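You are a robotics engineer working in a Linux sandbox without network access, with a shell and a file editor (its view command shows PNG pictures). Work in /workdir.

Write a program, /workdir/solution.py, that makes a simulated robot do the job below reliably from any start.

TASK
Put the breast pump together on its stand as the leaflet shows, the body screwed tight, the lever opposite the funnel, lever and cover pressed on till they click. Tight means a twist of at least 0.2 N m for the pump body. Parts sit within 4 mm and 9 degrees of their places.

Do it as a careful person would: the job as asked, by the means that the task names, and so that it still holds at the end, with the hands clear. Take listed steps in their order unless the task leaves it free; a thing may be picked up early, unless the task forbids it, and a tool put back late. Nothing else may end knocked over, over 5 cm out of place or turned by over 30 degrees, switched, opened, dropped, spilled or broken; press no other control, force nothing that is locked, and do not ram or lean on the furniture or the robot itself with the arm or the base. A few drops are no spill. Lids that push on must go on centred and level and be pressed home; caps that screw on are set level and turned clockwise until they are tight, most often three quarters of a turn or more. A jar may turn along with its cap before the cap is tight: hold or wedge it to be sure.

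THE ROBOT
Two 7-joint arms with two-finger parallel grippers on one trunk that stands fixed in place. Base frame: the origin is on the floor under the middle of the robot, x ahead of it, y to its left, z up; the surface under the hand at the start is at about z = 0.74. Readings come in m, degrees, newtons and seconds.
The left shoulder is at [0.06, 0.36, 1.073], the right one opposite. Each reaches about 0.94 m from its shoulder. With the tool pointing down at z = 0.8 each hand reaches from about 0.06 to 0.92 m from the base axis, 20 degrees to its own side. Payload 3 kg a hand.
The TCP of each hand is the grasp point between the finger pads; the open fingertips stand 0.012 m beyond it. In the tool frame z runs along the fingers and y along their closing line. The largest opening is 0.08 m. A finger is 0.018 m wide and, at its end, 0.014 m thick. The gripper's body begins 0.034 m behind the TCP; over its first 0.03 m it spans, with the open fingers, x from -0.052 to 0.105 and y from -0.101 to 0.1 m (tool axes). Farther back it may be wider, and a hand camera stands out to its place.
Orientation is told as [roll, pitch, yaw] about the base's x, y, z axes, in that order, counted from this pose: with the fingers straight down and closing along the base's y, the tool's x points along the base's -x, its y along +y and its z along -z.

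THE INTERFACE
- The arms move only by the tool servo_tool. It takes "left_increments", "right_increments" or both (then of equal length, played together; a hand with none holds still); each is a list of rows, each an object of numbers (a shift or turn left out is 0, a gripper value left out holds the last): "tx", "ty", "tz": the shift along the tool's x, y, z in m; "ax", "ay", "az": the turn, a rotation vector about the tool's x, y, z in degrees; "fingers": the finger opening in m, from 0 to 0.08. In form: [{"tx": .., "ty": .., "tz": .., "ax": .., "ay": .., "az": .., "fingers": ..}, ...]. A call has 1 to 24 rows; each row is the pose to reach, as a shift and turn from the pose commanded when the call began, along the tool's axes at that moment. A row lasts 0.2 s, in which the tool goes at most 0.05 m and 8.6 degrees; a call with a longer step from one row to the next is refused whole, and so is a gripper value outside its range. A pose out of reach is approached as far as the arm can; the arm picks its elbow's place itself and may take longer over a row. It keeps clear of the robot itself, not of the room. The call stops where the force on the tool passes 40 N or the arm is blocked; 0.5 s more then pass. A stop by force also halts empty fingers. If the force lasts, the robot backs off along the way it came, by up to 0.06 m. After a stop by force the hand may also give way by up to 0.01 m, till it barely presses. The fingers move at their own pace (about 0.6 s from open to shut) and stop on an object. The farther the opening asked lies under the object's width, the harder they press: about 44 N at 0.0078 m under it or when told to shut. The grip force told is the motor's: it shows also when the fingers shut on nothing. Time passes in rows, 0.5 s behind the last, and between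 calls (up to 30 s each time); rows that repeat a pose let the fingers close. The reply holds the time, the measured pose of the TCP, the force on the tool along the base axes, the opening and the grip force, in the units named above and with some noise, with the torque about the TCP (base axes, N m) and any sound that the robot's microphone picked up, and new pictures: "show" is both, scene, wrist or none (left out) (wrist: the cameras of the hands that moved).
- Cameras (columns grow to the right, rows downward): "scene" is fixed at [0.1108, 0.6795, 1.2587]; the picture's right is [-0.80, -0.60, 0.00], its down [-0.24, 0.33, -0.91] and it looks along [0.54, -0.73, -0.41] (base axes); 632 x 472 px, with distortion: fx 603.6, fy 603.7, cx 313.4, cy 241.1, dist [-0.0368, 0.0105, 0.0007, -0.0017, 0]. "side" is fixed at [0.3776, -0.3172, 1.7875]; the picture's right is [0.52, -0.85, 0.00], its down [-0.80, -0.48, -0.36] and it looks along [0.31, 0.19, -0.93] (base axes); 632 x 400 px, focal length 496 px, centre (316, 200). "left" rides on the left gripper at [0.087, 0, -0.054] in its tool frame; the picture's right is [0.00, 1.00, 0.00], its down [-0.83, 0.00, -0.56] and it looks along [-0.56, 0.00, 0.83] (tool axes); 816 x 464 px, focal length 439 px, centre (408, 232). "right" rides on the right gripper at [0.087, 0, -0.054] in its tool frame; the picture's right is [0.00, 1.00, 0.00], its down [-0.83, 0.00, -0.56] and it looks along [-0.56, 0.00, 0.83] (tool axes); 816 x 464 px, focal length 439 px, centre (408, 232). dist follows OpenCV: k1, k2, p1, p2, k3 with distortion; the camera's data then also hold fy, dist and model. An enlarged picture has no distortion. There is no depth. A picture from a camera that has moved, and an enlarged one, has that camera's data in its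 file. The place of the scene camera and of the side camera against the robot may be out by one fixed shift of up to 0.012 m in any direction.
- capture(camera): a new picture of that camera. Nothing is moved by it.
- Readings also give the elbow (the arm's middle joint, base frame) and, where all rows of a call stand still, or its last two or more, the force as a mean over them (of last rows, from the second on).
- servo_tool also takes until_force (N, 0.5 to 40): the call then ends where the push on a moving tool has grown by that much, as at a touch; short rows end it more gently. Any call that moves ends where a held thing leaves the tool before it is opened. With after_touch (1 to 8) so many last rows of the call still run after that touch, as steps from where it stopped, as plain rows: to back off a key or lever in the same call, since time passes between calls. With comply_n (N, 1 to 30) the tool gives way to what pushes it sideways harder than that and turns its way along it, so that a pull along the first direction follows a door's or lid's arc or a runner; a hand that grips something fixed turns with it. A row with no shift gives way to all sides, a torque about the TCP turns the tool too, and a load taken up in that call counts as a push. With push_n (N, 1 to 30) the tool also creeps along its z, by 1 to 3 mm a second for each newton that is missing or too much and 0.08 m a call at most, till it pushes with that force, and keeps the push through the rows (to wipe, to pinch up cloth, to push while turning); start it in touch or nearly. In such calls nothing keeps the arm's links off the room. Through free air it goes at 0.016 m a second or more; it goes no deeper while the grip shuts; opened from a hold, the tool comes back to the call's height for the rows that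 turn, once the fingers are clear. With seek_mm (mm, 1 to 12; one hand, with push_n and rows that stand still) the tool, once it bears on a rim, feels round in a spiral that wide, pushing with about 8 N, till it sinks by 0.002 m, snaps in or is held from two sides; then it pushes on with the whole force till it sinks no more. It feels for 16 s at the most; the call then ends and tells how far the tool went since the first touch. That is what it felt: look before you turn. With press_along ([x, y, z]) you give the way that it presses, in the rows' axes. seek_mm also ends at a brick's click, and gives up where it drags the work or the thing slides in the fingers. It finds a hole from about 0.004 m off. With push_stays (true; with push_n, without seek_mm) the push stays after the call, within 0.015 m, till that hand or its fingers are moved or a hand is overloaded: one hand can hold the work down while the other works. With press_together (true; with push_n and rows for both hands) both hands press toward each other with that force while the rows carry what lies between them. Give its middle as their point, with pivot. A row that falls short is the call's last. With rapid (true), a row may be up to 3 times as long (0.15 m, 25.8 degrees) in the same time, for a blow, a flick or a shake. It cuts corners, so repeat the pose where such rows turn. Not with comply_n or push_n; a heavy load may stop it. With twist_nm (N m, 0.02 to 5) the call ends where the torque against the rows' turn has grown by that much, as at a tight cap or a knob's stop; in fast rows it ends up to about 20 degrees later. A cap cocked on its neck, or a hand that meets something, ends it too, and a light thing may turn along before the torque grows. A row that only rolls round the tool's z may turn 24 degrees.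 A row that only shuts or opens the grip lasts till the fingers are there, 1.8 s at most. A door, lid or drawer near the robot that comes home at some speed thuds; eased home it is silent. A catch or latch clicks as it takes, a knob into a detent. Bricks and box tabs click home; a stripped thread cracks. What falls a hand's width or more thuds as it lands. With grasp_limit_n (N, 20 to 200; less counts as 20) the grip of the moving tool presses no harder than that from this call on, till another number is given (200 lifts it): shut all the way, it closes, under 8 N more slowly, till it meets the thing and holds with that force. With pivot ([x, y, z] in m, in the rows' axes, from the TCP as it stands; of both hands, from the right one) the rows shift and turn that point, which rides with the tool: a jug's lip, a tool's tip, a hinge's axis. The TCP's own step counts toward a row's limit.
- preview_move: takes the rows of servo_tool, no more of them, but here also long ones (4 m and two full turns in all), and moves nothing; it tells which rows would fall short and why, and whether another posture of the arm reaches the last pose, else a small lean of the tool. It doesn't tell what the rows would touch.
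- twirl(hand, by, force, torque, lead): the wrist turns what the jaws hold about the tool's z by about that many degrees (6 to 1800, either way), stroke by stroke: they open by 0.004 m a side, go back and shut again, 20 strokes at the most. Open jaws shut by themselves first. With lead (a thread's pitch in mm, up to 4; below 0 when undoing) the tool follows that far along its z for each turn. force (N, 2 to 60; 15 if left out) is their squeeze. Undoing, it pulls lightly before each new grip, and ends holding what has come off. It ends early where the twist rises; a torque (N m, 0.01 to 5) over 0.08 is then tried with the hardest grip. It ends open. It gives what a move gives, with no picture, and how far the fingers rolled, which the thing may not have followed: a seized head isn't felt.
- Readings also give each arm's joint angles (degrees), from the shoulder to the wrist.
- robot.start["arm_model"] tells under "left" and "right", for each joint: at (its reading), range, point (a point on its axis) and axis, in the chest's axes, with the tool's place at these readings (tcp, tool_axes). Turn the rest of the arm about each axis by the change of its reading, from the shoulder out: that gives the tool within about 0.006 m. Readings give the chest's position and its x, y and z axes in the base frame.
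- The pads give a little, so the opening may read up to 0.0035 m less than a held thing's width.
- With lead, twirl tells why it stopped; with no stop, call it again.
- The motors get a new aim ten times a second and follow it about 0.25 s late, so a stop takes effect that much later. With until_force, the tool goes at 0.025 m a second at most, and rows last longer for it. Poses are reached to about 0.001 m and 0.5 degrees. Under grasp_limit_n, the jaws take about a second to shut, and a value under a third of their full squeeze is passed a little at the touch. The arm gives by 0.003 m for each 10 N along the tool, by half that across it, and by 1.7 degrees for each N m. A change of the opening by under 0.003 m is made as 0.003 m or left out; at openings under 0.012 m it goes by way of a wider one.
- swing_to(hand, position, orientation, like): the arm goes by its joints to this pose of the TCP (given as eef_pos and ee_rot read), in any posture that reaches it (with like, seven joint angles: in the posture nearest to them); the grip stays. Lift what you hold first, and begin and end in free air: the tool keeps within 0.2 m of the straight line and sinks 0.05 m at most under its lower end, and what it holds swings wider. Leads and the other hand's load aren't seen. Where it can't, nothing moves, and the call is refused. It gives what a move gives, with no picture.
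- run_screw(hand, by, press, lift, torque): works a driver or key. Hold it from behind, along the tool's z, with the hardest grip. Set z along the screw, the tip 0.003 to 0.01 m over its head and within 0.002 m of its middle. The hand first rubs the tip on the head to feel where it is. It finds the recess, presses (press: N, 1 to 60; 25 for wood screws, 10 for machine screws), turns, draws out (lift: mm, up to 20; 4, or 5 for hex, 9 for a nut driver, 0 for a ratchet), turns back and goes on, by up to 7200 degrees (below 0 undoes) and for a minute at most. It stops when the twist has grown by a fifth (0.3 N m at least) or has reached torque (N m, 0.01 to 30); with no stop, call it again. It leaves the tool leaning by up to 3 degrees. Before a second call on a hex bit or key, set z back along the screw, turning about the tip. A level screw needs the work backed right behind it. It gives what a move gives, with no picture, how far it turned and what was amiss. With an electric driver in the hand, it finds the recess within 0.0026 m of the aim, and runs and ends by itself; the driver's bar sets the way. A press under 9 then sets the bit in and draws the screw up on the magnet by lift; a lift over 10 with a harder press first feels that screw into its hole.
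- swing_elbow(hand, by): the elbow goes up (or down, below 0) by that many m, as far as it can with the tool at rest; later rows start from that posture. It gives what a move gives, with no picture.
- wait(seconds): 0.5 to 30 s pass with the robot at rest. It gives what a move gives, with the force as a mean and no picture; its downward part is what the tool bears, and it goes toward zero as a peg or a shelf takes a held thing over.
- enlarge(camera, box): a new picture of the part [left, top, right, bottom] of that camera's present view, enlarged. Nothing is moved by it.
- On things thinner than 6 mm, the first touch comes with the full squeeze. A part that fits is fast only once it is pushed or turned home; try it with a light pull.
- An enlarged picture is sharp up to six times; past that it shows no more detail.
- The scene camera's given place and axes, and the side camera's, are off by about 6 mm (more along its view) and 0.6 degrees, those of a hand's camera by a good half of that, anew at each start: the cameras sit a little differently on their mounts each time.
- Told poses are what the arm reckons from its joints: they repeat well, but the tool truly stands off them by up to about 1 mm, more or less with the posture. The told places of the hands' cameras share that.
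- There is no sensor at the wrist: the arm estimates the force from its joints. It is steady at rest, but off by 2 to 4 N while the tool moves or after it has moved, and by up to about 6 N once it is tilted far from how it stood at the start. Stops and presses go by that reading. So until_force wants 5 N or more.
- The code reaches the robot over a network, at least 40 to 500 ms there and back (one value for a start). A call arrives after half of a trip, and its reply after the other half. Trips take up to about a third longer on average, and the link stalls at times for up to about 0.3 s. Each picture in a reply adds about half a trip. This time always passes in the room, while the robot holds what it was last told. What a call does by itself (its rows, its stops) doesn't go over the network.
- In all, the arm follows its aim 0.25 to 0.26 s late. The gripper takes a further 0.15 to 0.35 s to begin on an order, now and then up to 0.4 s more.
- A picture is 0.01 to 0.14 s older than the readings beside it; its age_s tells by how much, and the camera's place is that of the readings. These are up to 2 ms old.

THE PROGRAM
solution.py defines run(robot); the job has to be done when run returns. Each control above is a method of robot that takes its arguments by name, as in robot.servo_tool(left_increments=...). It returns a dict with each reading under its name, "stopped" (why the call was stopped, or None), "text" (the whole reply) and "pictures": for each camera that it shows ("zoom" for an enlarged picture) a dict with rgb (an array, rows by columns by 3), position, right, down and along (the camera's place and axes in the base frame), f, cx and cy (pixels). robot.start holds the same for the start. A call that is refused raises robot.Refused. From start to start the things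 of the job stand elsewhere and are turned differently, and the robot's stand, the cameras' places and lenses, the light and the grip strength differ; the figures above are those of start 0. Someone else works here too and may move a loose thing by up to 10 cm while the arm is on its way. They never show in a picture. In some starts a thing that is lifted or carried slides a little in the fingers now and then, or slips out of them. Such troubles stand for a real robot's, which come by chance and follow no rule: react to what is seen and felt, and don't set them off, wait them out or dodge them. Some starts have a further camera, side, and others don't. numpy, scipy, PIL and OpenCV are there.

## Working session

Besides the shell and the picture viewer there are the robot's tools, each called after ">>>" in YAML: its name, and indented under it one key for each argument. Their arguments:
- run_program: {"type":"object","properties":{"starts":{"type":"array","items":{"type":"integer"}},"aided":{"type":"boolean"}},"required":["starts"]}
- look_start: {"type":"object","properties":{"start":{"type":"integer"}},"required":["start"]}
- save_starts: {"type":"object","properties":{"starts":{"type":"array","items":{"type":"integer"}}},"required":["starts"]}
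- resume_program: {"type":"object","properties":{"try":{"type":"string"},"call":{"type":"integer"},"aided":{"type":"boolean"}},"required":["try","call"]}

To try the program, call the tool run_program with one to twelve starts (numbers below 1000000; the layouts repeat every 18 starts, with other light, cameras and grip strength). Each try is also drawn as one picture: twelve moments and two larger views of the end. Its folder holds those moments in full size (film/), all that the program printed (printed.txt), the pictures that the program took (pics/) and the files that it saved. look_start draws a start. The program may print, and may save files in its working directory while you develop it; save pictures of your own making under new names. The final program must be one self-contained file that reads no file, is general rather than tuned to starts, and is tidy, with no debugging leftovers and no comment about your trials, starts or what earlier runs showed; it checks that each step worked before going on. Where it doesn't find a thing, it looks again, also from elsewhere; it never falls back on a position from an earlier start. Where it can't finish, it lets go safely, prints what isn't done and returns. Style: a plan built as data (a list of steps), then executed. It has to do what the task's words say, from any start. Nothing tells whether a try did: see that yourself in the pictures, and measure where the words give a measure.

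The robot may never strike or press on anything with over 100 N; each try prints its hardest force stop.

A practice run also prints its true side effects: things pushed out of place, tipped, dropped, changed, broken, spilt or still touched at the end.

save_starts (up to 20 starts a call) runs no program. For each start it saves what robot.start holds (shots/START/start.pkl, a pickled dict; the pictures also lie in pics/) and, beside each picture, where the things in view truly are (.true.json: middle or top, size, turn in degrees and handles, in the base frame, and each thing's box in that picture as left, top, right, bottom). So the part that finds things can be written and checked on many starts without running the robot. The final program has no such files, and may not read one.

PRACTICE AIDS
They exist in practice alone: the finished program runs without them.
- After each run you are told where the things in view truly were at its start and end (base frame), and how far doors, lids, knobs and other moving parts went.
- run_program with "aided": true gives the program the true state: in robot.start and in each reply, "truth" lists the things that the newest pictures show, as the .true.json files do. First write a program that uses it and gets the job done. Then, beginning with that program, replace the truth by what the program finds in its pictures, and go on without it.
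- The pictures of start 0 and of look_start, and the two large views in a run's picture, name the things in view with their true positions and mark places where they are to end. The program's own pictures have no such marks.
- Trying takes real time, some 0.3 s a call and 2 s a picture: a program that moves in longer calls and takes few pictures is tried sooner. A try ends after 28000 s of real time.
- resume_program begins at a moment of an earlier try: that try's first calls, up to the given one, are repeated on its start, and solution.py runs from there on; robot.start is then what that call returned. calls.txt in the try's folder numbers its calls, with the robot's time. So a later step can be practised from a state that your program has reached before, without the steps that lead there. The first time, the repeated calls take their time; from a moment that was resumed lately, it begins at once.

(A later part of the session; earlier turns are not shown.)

```bash
cd /workdir && cat src/c_fit.py src/d_find.py
```

```text
# ------------------------------------------------------------------ fitting outlines to pictures

def slack(shift, rise, lean, spin):
    """How far a pose is expected to be off: sideways and upward in mm, leaning and spinning in degrees."""
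    return np.array([shift * MM, shift * MM, rise * MM, lean * DEG, lean * DEG, spin * DEG])


FIXED = slack(1e-3, 1e-3, 1e-3, 1e-3)
STANDING = slack(8, 0.4, 0.2, 15)
LYING = slack(8, 1.5, 4, 15)
LOOSE = slack(5, 5, 8, 8)
POSTURE = slack(0.5, 0.5, 0.06, 0.06)
MOUNT = slack(4, 4, 0.5, 0.5)


@dataclass(eq=False)
class Camera:
    """Holds the correction from a camera's told pose to its true one."""
    mount: np.ndarray = field(default_factory=lambda: np.eye(4))


class View:
    def __init__(self, picture, camera, blockers=(), play=POSTURE):
        self.picture, self.camera, self.blockers, self.play = picture, camera, list(blockers), play
        self.f, self.middle = picture["f"], np.array([picture["cx"], picture["cy"]]) - 0.5
        axes = Rotation.from_matrix(np.c_[picture["right"], picture["down"], picture["along"]]).as_matrix()
        self.told = frame(picture["position"], axes)
        self.size = np.array(picture["rgb"].shape[1::-1])
        self.nudge = np.eye(4)

    @property
    def pose(self):
        return self.told @ self.camera.mount @ self.nudge

    @cached_property
    def tones(self):
        return np.log(cv2.GaussianBlur(np.asarray(self.picture["rgb"], np.float32), (0, 0), 0.7) + 120)

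    @cached_property
    def grain(self):
        return np.median(norm(self.tones[2::4, ::4] - self.tones[:-2:4, ::4]))

    def project(self, points):
        local = carry(inv(self.pose), np.atleast_2d(points))
        depth = np.maximum(local[:, 2], 1e-3)
        return self.middle + self.f * local[:, :2] / depth[:, None], depth

    def covers(self, pixels, border=3):
        return ((pixels > border) & (pixels < self.size - 1 - border)).all(-1)


class Trace:
    """A thing's outline in one view, and the picture's edges found across it."""

    def __init__(self, thing, view, others, reach, spacing=1):
        self.thing, self.view = thing, view
        eye = view.pose[:3, 3]
        local, tangents = thing.shape.outline(spot(inv(thing.pose), eye), spacing)
        points = carry(thing.pose, local)
        pixels, depth = view.project(points)
        along = view.project(carry(thing.pose, local + tangents * 0.1 * MM))[0] - pixels
        seen = np.flatnonzero(view.covers(pixels) & (norm(along) * depth > 0.02 * MM * view.f))
        for other in view.blockers + [t for t in others if t is not thing and not t.shape.clear]:
            if len(seen):
                seen = seen[~other.hides(points[seen] + unit(eye - points[seen]) * MM, eye)]
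        self.share = len(seen) / max(len(local), 1)
        self.local, self.pixels = local[seen], pixels[seen]
        self.across = unit(along[seen])[:, ::-1] * [1, -1]
        self.scale = depth[seen] / view.f
        if len(seen):
            self.offsets, self.strength = self.edges(int(np.clip(reach / np.median(self.scale), 5, 70)))

    def edges(self, span, keep=6):
        steps = np.arange(-span - 2, span + 3)
        line = self.pixels[:, None] + steps[:, None] * self.across[:, None]
        sideways = (self.across[:, ::-1] * [1, -1] * np.clip(0.35 * MM / self.scale, 0.5, 2)[:, None])[:, None]
        tones = np.mean([cv2.remap(self.view.tones, (line + k * sideways).astype(np.float32), None, cv2.INTER_CUBIC,
                                   borderMode=cv2.BORDER_REPLICATE) for k in range(-2, 3)], axis=0)
        slope = norm(tones[:, 2:] - tones[:, :-2])
        low, mid, high = slope[:, :-2], slope[:, 1:-1], slope[:, 2:]
        floor = 3 * self.view.grain + 0.012 + 0.35 * ndimage.maximum_filter1d(mid, 9, axis=1)
        strength = np.where((mid > low) & (mid >= high), mid ** 3 / (mid ** 3 + floor ** 3), 0)
        offsets = steps[2:-2] + np.clip(0.5 * (high - low) / np.maximum(2 * mid - low - high, 1e-9), -0.5, 0.5)
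        best = np.argsort(-strength, axis=1)[:, :keep]
        return np.take_along_axis(offsets, best, 1), np.take_along_axis(strength, best, 1)

    def misses(self, blur):
        """The outline's points now, how far the edges lie from them, and how well each edge matches."""
        points = carry(self.thing.pose, self.local)
        pixels = self.view.project(points)[0]
        moved = ((pixels - self.pixels) * self.across).sum(1)
        miss = (self.offsets - moved[:, None]) * self.scale[:, None]
        blur = np.hypot(blur, 0.5 * self.scale)
        return points, pixels, miss, self.strength * np.exp(-0.5 * (miss / blur[:, None]) ** 2), blur

    def pull(self, blur):
        points, pixels, miss, match, blur = self.misses(blur)
        total = match.sum(1)
        slant = ((pixels - self.view.middle) * self.across).sum(1) / self.view.f
        direction = np.c_[self.across, -slant] @ self.view.pose[:3, :3].T
        return points, direction, (match * miss).sum(1) / (total + 1e-9), 0.15 * total / (total + 0.15) / blur ** 2

    def support(self):
        return self.misses(0.4 * MM)[3].max(1)


def fit(groups, views, others=(), reach=6 * MM, spacing=1, cameras=(), anchors=(), rounds=3):
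    """Moves groups of things, given as (things, slack), till their outlines lie on the views' edges.

    Listed cameras have their mounts corrected too; anchors are (thing, view) pairs known to be in place.
    Returns, for each thing, the share of its visible outline that has an edge, and the most seen of it.
    """
    owner = {thing: k for k, (things, _) in enumerate(groups) for thing in things}
    blocks = list(range(len(groups))) + list(views) + list(cameras)
    columns = {block: np.arange(6 * k, 6 * k + 6) for k, block in enumerate(blocks)}
    prior = np.concatenate([s for _, s in groups] + [v.play for v in views] + [MOUNT] * len(cameras)) ** -2.0
    gone = np.zeros(len(prior))
    scene = list(owner) + [thing for thing in others if thing not in owner]
    for view in views:
        view.nudge = np.eye(4)
    for lap in range(rounds):
        span = max(reach / 2 ** lap, 1.5 * MM)
        traces = [Trace(thing, view, scene, span, spacing) for thing in owner for view in views
                  if view.covers(view.project(thing.shape.points[::40] @ thing.pose[:3, :3].T + thing.pose[:3, 3])[0]).any()]
        traces = [t for t in traces + [Trace(thing, view, (), span) for thing, view in anchors] if len(t.local) > 5]
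        for blur in np.geomspace(span / 2.5, max(span / 10, 0.2 * MM), 7):
            pivots = [things[0].centre for things, _ in groups]
            matrix, vector = np.diag(prior), -prior * gone
            for k, (things, _) in enumerate(groups):
                if all(thing.shape.round for thing in things):
                    spin = np.r_[0, 0, 0, things[0].pose[:3, 2]]
                    matrix[np.ix_(columns[k], columns[k])] += 1e7 * np.outer(spin, spin)
            for trace in traces:
                points, direction, miss, weight = trace.pull(blur)
                eye = trace.view.pose
                by_eye = -np.c_[direction @ eye[:3, :3], np.cross(points - eye[:3, 3], direction) @ eye[:3, :3]]
                terms = {trace.view.camera: by_eye, trace.view: by_eye}
                if trace.thing in owner:
                    terms[owner[trace.thing]] = np.c_[direction, np.cross(points - pivots[owner[trace.thing]], direction)]
                used = np.concatenate([columns[block] for block in terms if block in columns])
                slopes = np.hstack([term for block, term in terms.items() if block in columns])
                matrix[np.ix_(used, used)] += slopes.T @ (slopes * weight[:, None])
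                vector[used] += slopes.T @ (weight * miss)
            step = 1.4 * np.linalg.solve(matrix, vector)
            gone += step
            for thing, k in owner.items():
                thing.pose = twist(step[columns[k]], pivots[k]) @ thing.pose
            for view in views:
                view.nudge = view.nudge @ twist(step[columns[view]])
            for camera in cameras:
                camera.mount = camera.mount @ twist(step[columns[camera]])
    result = {}
    for thing in owner:
        own = [trace for trace in traces if trace.thing is thing]
        result[thing] = (np.concatenate([t.support() for t in own]).mean(), max(t.share for t in own)) if own else (0, 0)
    return result


def nudges(size):
    return [np.eye(4)] + [frame(sign * size * axis) for axis in (X, Y) for sign in (-1, 1)]


def refit(things, play, views, others, changes, enough=0.5):
    """Fits a group from several changes of its pose, till one is supported well enough; keeps the best."""
    starts, best = [thing.pose for thing in things], (-1, None)
    for change in changes:
        for thing, start in zip(things, starts):
            thing.pose = change @ start
        results = [support for support, share in fit([(things, play)], views, others).values() if share > 0.1]
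        best = max(best, (np.mean(results or [0]), [thing.pose for thing in things]), key=lambda entry: entry[0])
        if best[0] > enough:
            break
    for thing, pose in zip(things, best[1]):
        thing.pose = pose
    return best[0]


# ------------------------------------------------------------------ finding things on the table

# Red against blue, and green against both, as logarithms counted from the table's own hue.
HUES = {"table": (0, 0), "white": (0.3, 0), "purple": (0.17, -0.5), "yellow": (1.5, 0.9), "green": (0.07, 0.5),
        "pink": (0.75, -0.7), "wood": (0.92, 0.11)}
LABEL = {colour: k + 1 for k, colour in enumerate(HUES)}
CELL, CORNER, CELLS = 3 * MM, np.array([0.15, -0.84]), (350, 560)
LEVELS = np.arange(3, 100, 8) * MM


def silhouette(view, things, border=5):
    mask = np.zeros(view.size[::-1], np.uint8)
    for thing, chunk in ((thing, chunk) for thing in things for chunk in thing.shape.chunks):
        pixels, depth = view.project(carry(thing.pose, chunk))
        if (depth > 0.01).sum() > 2:
            cv2.fillConvexPoly(mask, cv2.convexHull(pixels[depth > 0.01].clip(-2e4, 2e4).astype(np.int32)), 1)
    return cv2.dilate(mask, np.ones((2 * border + 1,) * 2)) > 0


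def map_to_view(view, height=0):
    back = inv(view.pose)
    lens = np.array([[view.f, 0, view.middle[0]], [0, view.f, view.middle[1]], [0, 0, 1]])
    return lens @ np.c_[back[:3, :2] * CELL, spot(back, np.r_[CORNER, TABLE + height])]


def from_above(view, image, height=0):
    return cv2.warpPerspective(image, map_to_view(view, height), CELLS, flags=cv2.INTER_NEAREST | cv2.WARP_INVERSE_MAP)


def colour_labels(view):
    tones = np.log(cv2.GaussianBlur(np.asarray(view.picture["rgb"], np.float32), (0, 0), 1) + 4)
    hues = tones @ np.array([[1, -1], [0, 2], [-1, -1]], np.float32)
    hidden = silhouette(view, view.blockers)
    plain = hues[~hidden & (np.abs(hues[..., 1] - np.median(hues[::5, ::5, 1])) < 0.15)][::7]
    hues -= np.median(plain[plain[:, 0] < np.percentile(plain[:, 0], 12) + 0.17], axis=0)
    nearest = np.argmin([(hues[..., 0] - a) ** 2 + (hues[..., 1] - b) ** 2 for a, b in HUES.values()], axis=0)
    return np.where(hidden, 0, nearest + 1).astype(np.uint8)


class Overview:
    """Maps of where each colour stands over the table, voted from several views."""

    def __init__(self, views):
        self.views, self.labels = views, [colour_labels(view) for view in views]
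        bare = np.any([from_above(v, labels) == LABEL["table"] for v, labels in zip(views, self.labels)], axis=0)
        patches = ndimage.label(ndimage.binary_opening(bare, iterations=3))[0]
        cells = np.argwhere(patches == np.argmax(np.bincount(patches.ravel(), minlength=2)[1:]) + 1)
        self.top = np.zeros(bare.shape, np.uint8)
        if len(cells):
            cv2.fillConvexPoly(self.top, cv2.convexHull(cells[:, ::-1].astype(np.int32)), 1)
        for view, labels in zip(views, self.labels):
            beyond = cv2.warpPerspective(self.top, map_to_view(view), labels.shape[::-1]) == 0
            labels[beyond & np.isin(labels, (LABEL["white"], LABEL["wood"]))] = 0

    def leave_out(self, things):
        for view, labels in zip(self.views, self.labels):
            labels[silhouette(view, things)] = 0

    def agreement(self, thing):
        """How well a thing's silhouettes coincide with the patches of its colour."""
        both = either = 0
        for view, labels in zip(self.views, self.labels):
            inside = silhouette(view, [thing], 0)
            near = cv2.dilate(inside.view(np.uint8), np.ones((25, 25))) > 0
            inside, coloured, bare = inside[near], labels[near] == LABEL[thing.shape.colour], labels[near] == LABEL["table"]
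            both += (inside & coloured).sum()
            either += (inside & bare | coloured).sum() + 0.15 * (inside & ~bare & ~coloured).sum()
        return both / (either + 50)

    def maps(self, colour):
        layers = []
        for height in LEVELS:
            votes = np.array([from_above(view, labels, height) for view, labels in zip(self.views, self.labels)])
            yes, no = ((votes == LABEL[c]).sum(0, dtype=np.float32) for c in (colour, "table"))
            layers.append(np.minimum((yes - 2 * no) / (yes + 2 * no + 1), self.top))
        return np.maximum.accumulate(layers)


def guesses(shape, rests, maps, most):
    """The poses whose footprints best match the map, with their scores."""
    half = int(shape.radius / CELL) + 6
    found = []
    for rest in rests:
        level = min(np.searchsorted(LEVELS, carry(rest, shape.points)[:, 2].max()), len(maps)) - 1
        plan = np.pad(maps[level], half)
        spins = np.arange(0, 1 if shape.round else 360, min(15, 1 / shape.radius))
        best, chosen = np.full(maps[0].shape, -1, np.float32), np.zeros(maps[0].shape)
        for spin in spins:
            print_ = np.zeros((2 * half + 1,) * 2, np.uint8)
            cells = (carry(turn(Z, spin) @ rest, shape.points)[:, :2] / CELL).round().astype(int) + half
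            print_[cells[:, 1], cells[:, 0]] = 1
            gap = np.ones((int(3 * shape.step / CELL) // 2 * 2 + 1,) * 2)
            inside = ndimage.binary_fill_holes(cv2.morphologyEx(print_, cv2.MORPH_CLOSE, gap))
            halo = ndimage.binary_dilation(inside, iterations=5) & ~ndimage.binary_dilation(inside)
            score = cv2.matchTemplate(plan, (inside / inside.sum() - 0.7 * halo / halo.sum()).astype(np.float32), cv2.TM_CCORR)
            chosen[score > best] = spin
            best = np.maximum(best, score)
        for row, column in np.argwhere((best == ndimage.maximum_filter(best, 9)) & (best > 0.25)):
            place = frame(np.r_[CORNER + CELL * np.array([column, row]), TABLE])
            found.append((best[row, column], place @ turn(Z, chosen[row, column]) @ rest))
    return sorted(found, key=lambda guess: -guess[0])[:most]


def resting_slack(thing):
    return STANDING if abs(thing.pose[2, 2]) > 0.999 else LYING


def find(names, overview, known):
    """Looks for the named things. Each goes where its outline fits best and nothing fits better."""
    maps, offers, found = {}, [], {}
    overview.leave_out(known)
    for name in names:
        shape = SHAPES[name]
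        if shape.colour not in maps:
            maps[shape.colour] = overview.maps(shape.colour)
        rests = shape.rests[:1] if name in FIXTURES else shape.rests + PERCHES.get(name, [])
        rivals = sum(SHAPES[other].colour == shape.colour for other in names)
        for score, pose in guesses(shape, rests, maps[shape.colour][:1 if name in FIXTURES else None], min(rivals, 3) * len(rests)):
            thing = Thing(shape, pose)
            support, _ = fit([([thing], resting_slack(thing))], overview.views, known, 10 * MM, spacing=2)[thing]
            thing.dbg = (support, overview.agreement(thing))  # dev
            offers.append((support + overview.agreement(thing), name, thing))
    for merit, name, thing in sorted(offers, key=lambda offer: -offer[0]):
        taken = any((other.distance(thing.points) < 2 * MM).mean() > 0.1 for other in found.values())
        if merit > 1.05 and name not in found and not taken:
            found[name] = thing
    log("find", [(name, thing.dbg, found.get(name) is thing) for merit, name, thing in offers if merit > 1.2 or found.get(name) is thing])
    return found
```

```bash
cd /workdir && cat src/e_arm.py src/f_hand.py
```

```text
# ------------------------------------------------------------------ reach and clearance

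FINGERS_DOWN = np.diag([-1.0, 1.0, -1.0])
EASY = np.array([0, 0, 0, 110, 0, 55, -45.0])
FUSS = np.array([1 / 150, 0, 1 / 45, 1 / 150, 1 / 90, 1 / 90, 1 / 220])


def tool_pose(position, angles=(0, 0, 0)):
    return frame(position, Rotation.from_euler("xyz", angles, degrees=True).as_matrix() @ FINGERS_DOWN)


def tool_angles(pose):
    return Rotation.from_matrix(pose[:3, :3] @ FINGERS_DOWN).as_euler("xyz", degrees=True)


def backed(tools, distance):
    return tools @ frame(-distance * Z)


class Arm:
    """The arm's kinematics, for stacks of postures in degrees."""
    RADII = np.array([70] * 3 + [65] * 4 + [58] * 3 + [52] * 2) * MM

    def __init__(self, model, chest):
        self.at = np.array(model["at"], float)
        self.low, self.high = np.array(model["range"], float).T + [[6], [-6]]
        self.low[3] = max(self.low[3], 40)
        self.points, self.axes = carry(chest, np.array(model["point"])), unit(np.array(model["axis"]) @ chest[:3, :3].T)
        self.tool = chest @ frame(model["tcp"], Rotation.from_matrix(np.transpose(model["tool_axes"])).as_matrix())
        self.roll = np.sign(self.axes[6] @ self.tool[:3, 2])

    def chain(self, joints):
        pose = np.tile(np.eye(4), (len(joints), 1, 1))
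        points, axes = [], []
        for point, axis, change in zip(self.points, self.axes, (joints - self.at).T * DEG):
            points.append(spot(pose, point))
            axes.append(pose[:, :3, :3] @ axis)
            spin = np.zeros((4, 4))
            spin[:3] = np.c_[np.cross(np.eye(3), axis), np.cross(point, axis)]
            pose = pose @ (np.eye(4) + np.multiply.outer(np.sin(change), spin)
                           + np.multiply.outer(1 - np.cos(change), spin @ spin))
        return np.stack(points, 1), np.stack(axes, 1), pose @ self.tool

    def tools(self, joints):
        return self.chain(joints)[2]

    def spheres(self, joints):
        points, axes, tools = self.chain(joints)
        shoulder, bend, elbow, wrist = (points[:, k] for k in (0, 2, 3, 5))
        forearm = axes[:, 4] * ((elbow - wrist) * axes[:, 4]).sum(1, keepdims=True)
        return np.stack([(shoulder + bend) / 2, bend, elbow] + [wrist + share * forearm for share in (0.8, 0.6, 0.4, 0.2)]
                        + [wrist + side * axes[:, 5] for side in (-0.05, 0, 0.05)]
                        + [spot(tools, -back * Z) for back in (0.16, 0.215)], 1)

    def solve(self, tools, near=None):
        """Postures that reach the poses, and their awkwardness: infinite for a pose out of reach."""
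        joints = np.array(np.broadcast_to(EASY if near is None else near, (len(tools), 7)), float)
        if not len(tools):
            return joints, np.zeros(0)
        if near is None:
            joints[:, 0] = bearing(spot(tools, -0.2 * Z) - self.points[0]) * np.sign(self.axes[0, 2])
        for lap in range(45 if near is None else 12):
            points, axes, now = self.chain(joints)
            swing = Rotation.from_matrix(tools[:, :3, :3] @ np.swapaxes(now[:, :3, :3], 1, 2)).as_rotvec()
            miss = np.c_[(tools - now)[:, :3, 3] / 0.3, swing]
            slopes = np.concatenate([np.cross(axes, now[:, None, :3, 3] - points) / 0.3, axes], axis=2)
            wish = (EASY - joints) * FUSS ** 2 * 1200 * DEG * (near is None and lap < 38)
            wish[:, 6] = 0
            rest = miss - np.einsum("nji,nj->ni", slopes, wish)
            pull = np.linalg.solve(np.swapaxes(slopes, 1, 2) @ slopes + 0.003 * np.eye(6), rest[..., None])
            step = (wish + (slopes @ pull)[..., 0]) / DEG
            step *= np.minimum(1, 20 / (np.abs(step).max(1, keepdims=True) + 1e-9))
            if near is None and lap < 3:
                step = np.outer((swing * axes[:, 6]).sum(1) / DEG, np.eye(7)[6])
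            joints[:, :6] = np.clip(joints + step, self.low, self.high)[:, :6]
            joints[:, 6] += step[:, 6]
            if near is None:
                joints[:, 6] = EASY[6] + wrap(joints[:, 6] - EASY[6])
        spare = np.minimum(joints - self.low, self.high - joints)
        cost = (((joints - EASY) * FUSS) ** 2).sum(1) + 2 * np.exp(-np.abs(spare) / 10).sum(1)
        return joints, np.where((norm(miss) < 0.004) & (spare[:, 6] >= 0), cost, np.inf)


def finger_room(tools, widths, cloud):
    """The least distances from the fingers, and from the rest of the gripper, to a cloud of points."""
    room = np.full((2, len(tools)), 0.05)
    widths = np.broadcast_to(widths, len(tools))
    for k, back in enumerate(inv(tools)):
        local = carry(back, cloud)
        local = local[(local[:, 2] < 0.03) & (np.abs(local[:, 1]) < 0.15)]
        if len(local):
            room[1, k] = PALM.field(local).min()
            local[:, 1] = np.abs(local[:, 1]) - widths[k] / 2
            room[0, k] = FINGER.field(local).min()
    return room


def table_room(tools, widths):
    """The heights over the table of the fingers, and of the rest of the gripper."""
    up, height = tools[:, 2, :3].copy(), tools[:, 2, 3] - TABLE
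    palm = (up @ np.vstack(PALM.chunks).T).min(1)
    up[:, 1] = -np.abs(up[:, 1])
    return height + [(up @ np.vstack(FINGER.chunks).T).min(1) + up[:, 1] * widths / 2, palm]


def thinned(points, spacing):
    return points[np.unique((points / spacing).round() @ (1, 1e4, 1e8), return_index=True)[1]]


# ------------------------------------------------------------------ ways to hold the parts

AROUND = np.arange(0, 360, 15)
ANY_PITCH = np.arange(-165, 181, 15)


@dataclass
class Band:
    """A girdle by which a part can be held, in mm. Up to `seat` degrees of pitch it serves to fit the part."""
    height: float
    width: float
    seat: float = -1
    cost: float = 0
    depths: tuple = (3.5, 7)
    place: np.ndarray = field(default_factory=lambda: np.eye(4))
    play: float = 1.5


def on_handle(x, z, lean):
    return Band(0, 8.2, place=frame(np.array([x, 0, z]) * MM) @ turn(Y, lean), depths=(3.5, 6), play=2.5)


BANDS = {
    "stand": [Band(35, 64, seat=45)],
    "bottle": [Band(88.5, 37, seat=30), Band(59, 53, seat=60, cost=0.5), Band(40, 53), Band(15, 53, cost=0.3)],
    "valve": [Band(20, 16, seat=30, depths=(7, 8.5)), Band(13, 36, cost=0.5), Band(5, 30.4, cost=0.3)],
    "body": [Band(66, 50, seat=0), Band(64, 50, cost=0.2), Band(8.5, 46.8), Band(35, 26, cost=0.2),
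             Band(-10, 26.8, cost=0.6, place=PORT)],
    "diaphragm": [Band(20.5, 43, seat=15, depths=(8.5,)), Band(20, 43), Band(7, 36.4, cost=0.3)],
    "stem": [Band(34, 12, seat=45), Band(20, 12, cost=0.2), Band(1.5, 26.6, cost=1)],
    "lever": [Band(11, 51, seat=0), on_handle(-59.5, -25, 9), on_handle(-61, -40, 0), on_handle(-60.5, -52, 0)],
    "funnel": [Band(56.5, 55.8, seat=0, depths=(8.5,)), Band(52, 59.8, cost=1.2), Band(20, 25), Band(9, 19.6, cost=0.3)],
    "cushion": [Band(41, 48.8, seat=15, depths=(8.5,)), Band(41, 48.8, cost=0.5), Band(7, 13.6, cost=0.3)],
    "cover": [Band(17, 18, seat=15, depths=(5.5, 7.5)), Band(5, 62, cost=0.5)],
}


@dataclass
class Grasps:
    """Tool poses in a part's axes. They come in runs that differ only by the turn round the band."""
    poses: np.ndarray
    widths: np.ndarray
    costs: np.ndarray
    seating: np.ndarray


def grip_pose(height, around, pitch, depth):
    return backed(frame(height * MM * Z) @ turn(Z, around) @ turn(Y, 180 + pitch), depth * MM)


def opened(width):
    return np.minimum(width + 14 * MM, 0.08)


@cache
def grasps_of(name):
    shape, spins = SHAPES[name], np.array([turn(Z, around) for around in AROUND])
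    runs = []
    for band_ in BANDS[name]:
        for pitch, depth in itertools.product(ANY_PITCH, band_.depths):
            poses = band_.place @ spins @ grip_pose(band_.height, 0, pitch, depth)
            tried, width = poses[:1] if shape.round else poses, band_.width * MM
            fits = finger_room(tried, width + 2 * band_.play * MM, shape.points)[0] > 0
            for back in (0, 0.012, 0.03):
                room = finger_room(backed(tried[fits], back), opened(width), shape.points)
                fits[fits] = (room[0] > 0) & (room[1] > 4 * MM)
            cost = np.where(fits, band_.cost + 0.1 * (depth - band_.depths[0]), np.inf) + 0 * AROUND
            seating = (pitch / 20) ** 2 if abs(pitch) <= band_.seat else np.inf
            if fits.any():
                runs.append((poses, width + 0 * AROUND, cost, seating + 0 * AROUND))
    return Grasps(*(np.concatenate(column) for column in zip(*runs)))


# ------------------------------------------------------------------ the hands

class Setback(Exception):
    """Something didn't go as planned. The step is tried again after a fresh look."""


def straight(start, end, stride):
    shift, spin = difference(start, end)
    count = int(max(norm(shift) / stride, norm(spin) / min(8, 600 * stride))) + 1
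    return [start @ twist(np.r_[shift, spin * DEG] * (k + 1) / count) for k in range(count)]


def close_to(pose, other, millimetres, degrees):
    shift, spin = difference(pose, other)
    return norm(shift) < millimetres * MM and norm(spin) < degrees


class Hand:
    """An arm with its gripper and its camera. `aim` is the pose last commanded, `tool` the one read."""

    def __init__(self, call, name, start):
        self.call, self.name, self.side = call, name, 1 if name == "left" else -1
        self.arm = Arm(start["arm_model"][name], frame(start["chest position"], np.transpose(start["chest axes"])))
        self.camera, self.other, self.load, self.hold, self.busy = Camera(), None, None, None, False
        self.read(start)
        self.aim = self.tool
        self.finder = View(start["pictures"][name], self.camera)
        self.eye = inv(self.tool) @ self.finder.told

    def read(self, reply):
        position, angles, self.joints, self.width, self.force, self.torque = (
            np.array(reply[f"{self.name}_{key}"], float)
            for key in ("eef_pos", "ee_rot", "joint angles", "grip_width", "contact_force", "ft_torque"))
        self.force = np.array(reply.get(f"{self.name}_mean force", self.force), float)
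        self.tool = tool_pose(position, angles)
        if self.load:
            self.load.pose = self.tool @ self.hold

    def take_on(self, thing):
        self.load, self.hold = thing, inv(self.tool) @ thing.pose

    def servo(self, poses, opening=None, **options):
        """Runs through the poses, a row each. Returns why the arm stopped early, or None."""
        for first in range(0, len(poses), 20):
            batch = poses[first:first + 20]
            rows = [dict(zip(("tx", "ty", "tz", "ax", "ay", "az"), np.concatenate(difference(self.aim, pose)).tolist()))
                    for pose in batch]
            if opening is not None:
                rows[0]["fingers"] = float(opening)
            stopped = self.call("servo_tool", **{f"{self.name}_increments": rows}, **options)["stopped"]
            self.aim = self.tool if stopped else batch[-1]
            if stopped:
                return stopped
        return None

    def slide(self, goal, stride=0.03, **options):
        return self.servo(straight(self.aim, goal, stride), **options)

    def move(self, goal, stride=0.03, **options):
        """Goes straight to a pose in free air."""
        for _ in range(3):
            stopped = self.slide(goal, stride, **options)
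            if stopped:
                raise Setback(f"the {self.name} arm was stopped: {stopped}")
            if close_to(self.tool, goal, 2, 1):
                return
            self.servo([self.aim])
            if close_to(self.tool, goal, 2, 1):
                return
            self.aim = self.tool
        if not close_to(self.tool, goal, 5, 2.5):
            raise Setback(f"the {self.name} arm fell short")

    def grip(self, force=200):
        return self.servo([self.aim], 0, grasp_limit_n=force)

    def open(self, width):
        self.load = None
        self.servo([self.aim], min(width, 0.08))

    def hull(self):
        """Points on the gripper and its load, in the tool's axes."""
        points = [thing.points for thing in gripper(np.eye(4), self.width)]
        if self.load:
            points.append(carry(self.hold, self.load.shape.points))
        return thinned(np.vstack(points), 0.02)

    def cloud(self, joints=None):
        """Points on the whole arm, as it stands or in another posture."""
        joints = np.atleast_2d(self.joints if joints is None else joints)
        ball = unit(np.array([corner for corner in box(*[(-1, 0, 1)] * 3) if any(corner)], float))
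        links = self.arm.spheres(joints)[:, :, None] + Arm.RADII[:, None, None] * ball
        return np.vstack([links.reshape(-1, 3), carry(self.arm.tools(joints), self.hull()).reshape(-1, 3)])

    def as_view(self, picture, play):
        return View(picture, self.camera, fingers(self.tool, self.width) + gripper(self.other.tool, self.other.width), play)

    def look(self, play=POSTURE):
        return self.as_view(self.call("capture", camera=self.name)["pictures"][self.name], play)

    def zoom(self, points, border=12 * MM, play=FIXED):
        """An enlarged view of some points."""
        self.finder.told, self.finder.nudge, size = self.tool @ self.eye, np.eye(4), self.finder.size
        pixels, depth = self.finder.project(points)
        spread = border * self.finder.f / np.median(depth)
        low, high = np.clip(pixels.min(0) - spread, 0, size), np.clip(pixels.max(0) + spread, 0, size)
        span = size * np.clip(((high - low) / size).max(), 1 / 6, 1)
        corner = np.clip((low + high - span) / 2, 0, size - span)
        reply = self.call("enlarge", camera=self.name, box=np.r_[corner, corner + span].astype(int).tolist())
        return self.as_view(reply["pictures"]["zoom"], play)
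```

```bash
cd /workdir && cat src/g_scene.py
```

```text
# ------------------------------------------------------------------ the bench: what is where, and ways through it

HOVER = 0.075
REST = (0.40, 0.44, 1.13)
# Places to look from, for the left hand: x, y, pitch and yaw. The right hand mirrors them.
LOOKOUTS = [(0.38, 0.2, 8, 0), (0.6, 0.2, 10, 70), (0.72, 0.3, 0, 5), (0.68, 0.5, 5, -30), (0.52, 0.52, 8, -90)]
MORE_LOOKOUTS = [(0.33, 0.42, 0, 20), (0.42, 0.2, 5, 110), (0.76, 0.42, 0, 45), (0.76, 0.42, 0, -75)]


class Bench:
    def __init__(self, robot):
        self.robot, self.heard = robot, ""
        self.things, self.pump, self.table_top = {}, [], None
        self.hands = left, right = [Hand(self.call, name, robot.start) for name in ("left", "right")]
        left.other, right.other = right, left

    def call(self, control, **arguments):
        try:
            reply = getattr(self.robot, control)(**arguments)
        except self.robot.Refused as refusal:
            raise Setback(f"{control} was refused: {refusal}") from refusal
        if "left_eef_pos" in reply:
            for hand in self.hands:
                hand.read(reply)
        self.heard += reply["text"].lower()
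        return reply

    def cloud(self, *without):
        """Points on all that stands on the table."""
        skipped = list(without) + [hand.load for hand in self.hands]
        return np.vstack([np.zeros((1, 3))] + [thing.points for thing in self.things.values() if thing not in skipped])

    def built(self, first=0):
        return [self.things[name] for name in self.pump[first:]]

    # -------------------------------------------------------------- moving

    def clearances(self, hand, path, obstacles):
        """For each posture, the room round the arm, its gripper and its load."""
        hull = hand.hull()
        points = np.concatenate([hand.arm.spheres(path), carry(hand.arm.tools(path), hull)], axis=1)
        room = np.minimum(obstacles.query(points, distance_upper_bound=0.13)[0], points[..., 2] - TABLE)
        return np.minimum((room - np.r_[Arm.RADII, np.zeros(len(hull))]).min(1), 0.06)

    def way(self, hand, joints):
        """The lowest clear path of postures to the given one, or None."""
        obstacles = cKDTree(np.vstack([thinned(self.cloud(), 8 * MM), hand.other.cloud()]))
        ends = np.array([hand.joints, joints])
        tools = hand.arm.tools(ends)
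        needed = min(0.04, 0.8 * self.clearances(hand, ends, obstacles).min() - 3 * MM)
        rest = hand.arm.solve(self.rest(hand)[None])[0][0]
        heights = [0] + [tools[:, 2, 3].max() + rise for rise in (0, 0.05, 0.1, 0.16, 0.24)]
        for detour, height in itertools.product(([], [rest]), heights):
            raised = tools.copy()
            raised[:, 2, 3] = np.maximum(tools[:, 2, 3], height)
            (first, last), _ = hand.arm.solve(raised, ends)
            stops = [ends[0], first, *detour, last, ends[1]]
            path = np.vstack([np.linspace(a, b, int(np.abs(b - a).max() / 1.5) + 2)[1:] for a, b in zip(stops, stops[1:])])
            if self.clearances(hand, path[::2], obstacles).min() >= needed:
                return path
        return None

    def travel(self, hand, goal, joints=None, opening=None):
        """Takes a hand to a pose, clear of everything. The other hand makes way if it has to and may."""
        joints = hand.arm.solve(goal[None], joints)[0][0]
        crowded = self.clearances(hand, joints[None], cKDTree(hand.other.cloud()))[0] < 0.055
        path = self.way(hand, joints)
        if (crowded or path is None) and not hand.other.busy:
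            was_busy, hand.busy = hand.busy, True
            self.travel(hand.other, self.rest(hand.other))
            hand.busy, path = was_busy, self.way(hand, joints)
        if path is None:
            raise Setback(f"no clear way for the {hand.name} arm")
        rows, tools = [hand.aim], list(hand.arm.tools(path[:-1])) + [goal]
        for tool, following in zip(tools, tools[1:] + [None]):
            if following is None or not close_to(rows[-1], following, 44, 7.9):
                rows += straight(rows[-1], tool, 0.045)
        stopped = hand.servo(rows[1:] + [goal], opening)
        if stopped:
            raise Setback(f"the {hand.name} arm was stopped: {stopped}")
        if np.abs(hand.joints - joints)[1:].max() > 30 or not close_to(hand.tool, goal, 10, 4):
            log("posture", hand.joints, joints, difference(hand.tool, goal))
            self.call("swing_to", hand=hand.name, position=goal[:3, 3].tolist(), orientation=tool_angles(goal).tolist(),
                      like=joints.tolist())
            hand.aim = hand.tool
        if not close_to(hand.tool, goal, 2, 1):
            hand.aim = hand.tool
            hand.move(goal)

    def rest(self, hand):
        return tool_pose(np.multiply(REST, (1, hand.side, 1)))

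    def appraise(self, hand, tools, openings, costs, cloud, least=2.5 * MM):
        """Adds to each pose's cost what it takes to come at it along the tool's z. Also gives the postures before."""
        joints, costs = np.zeros((len(tools), 7)), np.array(costs, float)
        openings, obstacles = np.broadcast_to(openings, len(tools)), cKDTree(cloud)
        apart = norm(cloud - tools[:, :3, 3].mean(0))
        near = np.vstack([cloud[apart < 0.08], thinned(cloud[(apart >= 0.08) & (apart < 0.28)], 7 * MM)])

        def charge(live, room, floor, scale):
            costs[live] += np.where(room > floor, np.exp((floor - np.maximum(room, floor)) / scale), np.inf)

        live = np.isfinite(costs)
        for room, floor, scale in zip(table_room(tools[live], openings[live]), (2 * MM, 7 * MM), (2 * MM, 8 * MM)):
            charge(live, room, floor, scale)
        live = np.isfinite(costs)
        there, awkward = hand.arm.solve(tools[live])
        joints[live], before = hand.arm.solve(backed(tools[live], HOVER), there)
        costs[live] += (awkward + before) / 2
        spheres = hand.arm.spheres(there)
        room = np.minimum(obstacles.query(spheres, distance_upper_bound=0.12)[0], spheres[..., 2] - TABLE)
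        charge(live, (room - Arm.RADII).min(1), 5 * MM, 0.01)
        for back in (0, 0.02, 0.045):
            live = np.isfinite(costs)
            tips, palm = finger_room(backed(tools[live], back), openings[live], near)
            charge(live, tips, least, 2 * max(least, 0) + MM)
            charge(live, palm, least + 3 * MM, 8 * MM)
        return joints, costs

    # -------------------------------------------------------------- looking

    def tour(self, lookouts):
        views = []
        for x, y, pitch, yaw in lookouts:
            for hand in self.hands:
                if not hand.load:
                    self.travel(hand, tool_pose((x, y * hand.side, 1.15), (0, pitch, yaw * hand.side)), opening=0.08)
                    views.append(hand.look())
        return views

    def survey(self):
        """Finds everything anew. The first survey also settles how the cameras sit on the hands."""
        first, views = not self.things, self.tour(LOOKOUTS)
        anchors = [(pad, hand.zoom(pad.points)) for hand in self.hands
                   for pad in fingers(hand.tool, hand.width, PAD)] if first else []
        if not self.recognise(views, anchors):
            self.recognise(views + self.tour(MORE_LOOKOUTS), anchors)

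    def recognise(self, views, anchors):
        cameras, before = [hand.camera for hand in self.hands] if anchors else [], self.things
        if anchors:
            fit([], [view for _, view in anchors], reach=10 * MM, cameras=cameras, anchors=anchors, rounds=4)
            for view in views:
                view.play = slack(2, 2, 0.3, 0.3)
        overview = Overview(views)
        found = {name: thing for name, thing in before.items() if any(hand.load is thing for hand in self.hands)}
        for names in (["leaflet"], ["block", "post", "stand"], list(SHAPES)):
            found |= find([name for name in names if name not in found], overview, list(found.values()))
            if self.pump and "stand" in names[:3] and len(names) == 3:
                self.follow_stand(found.get("stand"), views)
                found |= {name: before[name] for name in self.pump}
            if anchors and len(found) > 2:
                for view in views:
                    view.play = POSTURE
                fit([([thing], resting_slack(thing)) for thing in found.values()], views, reach=8 * MM, spacing=2,
                    cameras=cameras, anchors=anchors)
        self.things = {name: before[name] for name in FIXTURES if name in before} | found
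        self.table_top = ndimage.distance_transform_edt(overview.top) * CELL
        log("survey", {n: (t.centre * 1000).round().tolist() + [round(angle(t.pose[:3, 2], Z))] for n, t in found.items()}, [difference(np.eye(4), h.camera.mount) for h in self.hands])
        return len(self.things) == len(SHAPES)

    def follow_stand(self, seen, views):
        """Carries what is built along with the stand, if that has been seen elsewhere."""
        if seen and norm((seen.centre - self.things["stand"].centre)[:2]) > 4 * MM:
            shift = frame((seen.centre - self.things["stand"].centre) * (1, 1, 0))
            spins = range(0, 360, 15) if "body" in self.pump else [0]
            refit(self.built(), STANDING, views, (), [turn(Z, spin, seen.centre) @ shift for spin in spins], enough=1)

    def unchanged(self, view, skip=()):
        """Whether no bare table shows where things are thought to be."""
        labels = colour_labels(view)
        for name, thing in self.things.items():
            inside = labels[ndimage.binary_erosion(silhouette(view, [thing], 0), iterations=2) & (labels > 0)]
            if thing not in skip and len(inside) > 150 and (inside == LABEL["table"]).mean() > 0.6:
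                log("changed", name, len(inside), (inside == LABEL["table"]).mean())
                return False
        return True

    def inspect(self, hand, part):
        """Takes a close look at a part on the table."""
        if not self.unchanged(hand.look(), [part]):
            raise Setback("something on the table has been moved")
        view = hand.zoom(part.points)
        support = refit([part], resting_slack(part), [view], self.things.values(), nudges(4 * MM))
        log("inspect", support, part.centre * 1000, shot([view], [part], self))
        if support < 0.38:
            raise Setback("a part isn't lying as it was seen before")

    def watch(self, hand, points, worker_joints):
        """Brings a free hand's camera to where it sees some points past the other arm. Tells if it could."""
        target, worker = points.mean(0), hand.other
        tools = np.array([frame(target) @ turn(Z, around) @ turn(Y, 90 + slope) @ turn(Z, 90) @ frame(-distance * Z)
                          @ inv(hand.eye) for around in AROUND for slope in (15, 25, 35) for distance in (0.3, 0.37)])
        joints, costs = hand.arm.solve(tools)
        live = np.flatnonzero(np.isfinite(costs))
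        room = self.clearances(hand, joints[live], cKDTree(np.vstack([self.cloud(), worker.cloud(worker_joints)])))
        costs[live[room < 0.05]] = np.inf
        working = worker.arm.tools(worker_joints[:1])[0]
        for k in np.flatnonzero(np.isfinite(costs)):
            eye = (tools[k] @ hand.eye)[:3, 3]
            hidden = np.any([thing.hides(points[::25], eye) for thing in gripper(working, worker.width)], axis=0)
            costs[k] += 5 * hidden.mean() + 2 * (unit(eye - target) @ unit((working @ worker.eye)[:3, 3] - target)) ** 2
            costs[k] += np.abs(joints[k] - hand.joints).max() / 200
        best = np.argmin(costs)
        log("watch", hand.name, costs[best], tools[best][:3, 3], tool_angles(tools[best]))
        if np.isfinite(costs[best]) and not close_to(hand.tool, tools[best], 25, 4):
            self.travel(hand, tools[best], joints[best], 0.08)
        return np.isfinite(costs[best])
```

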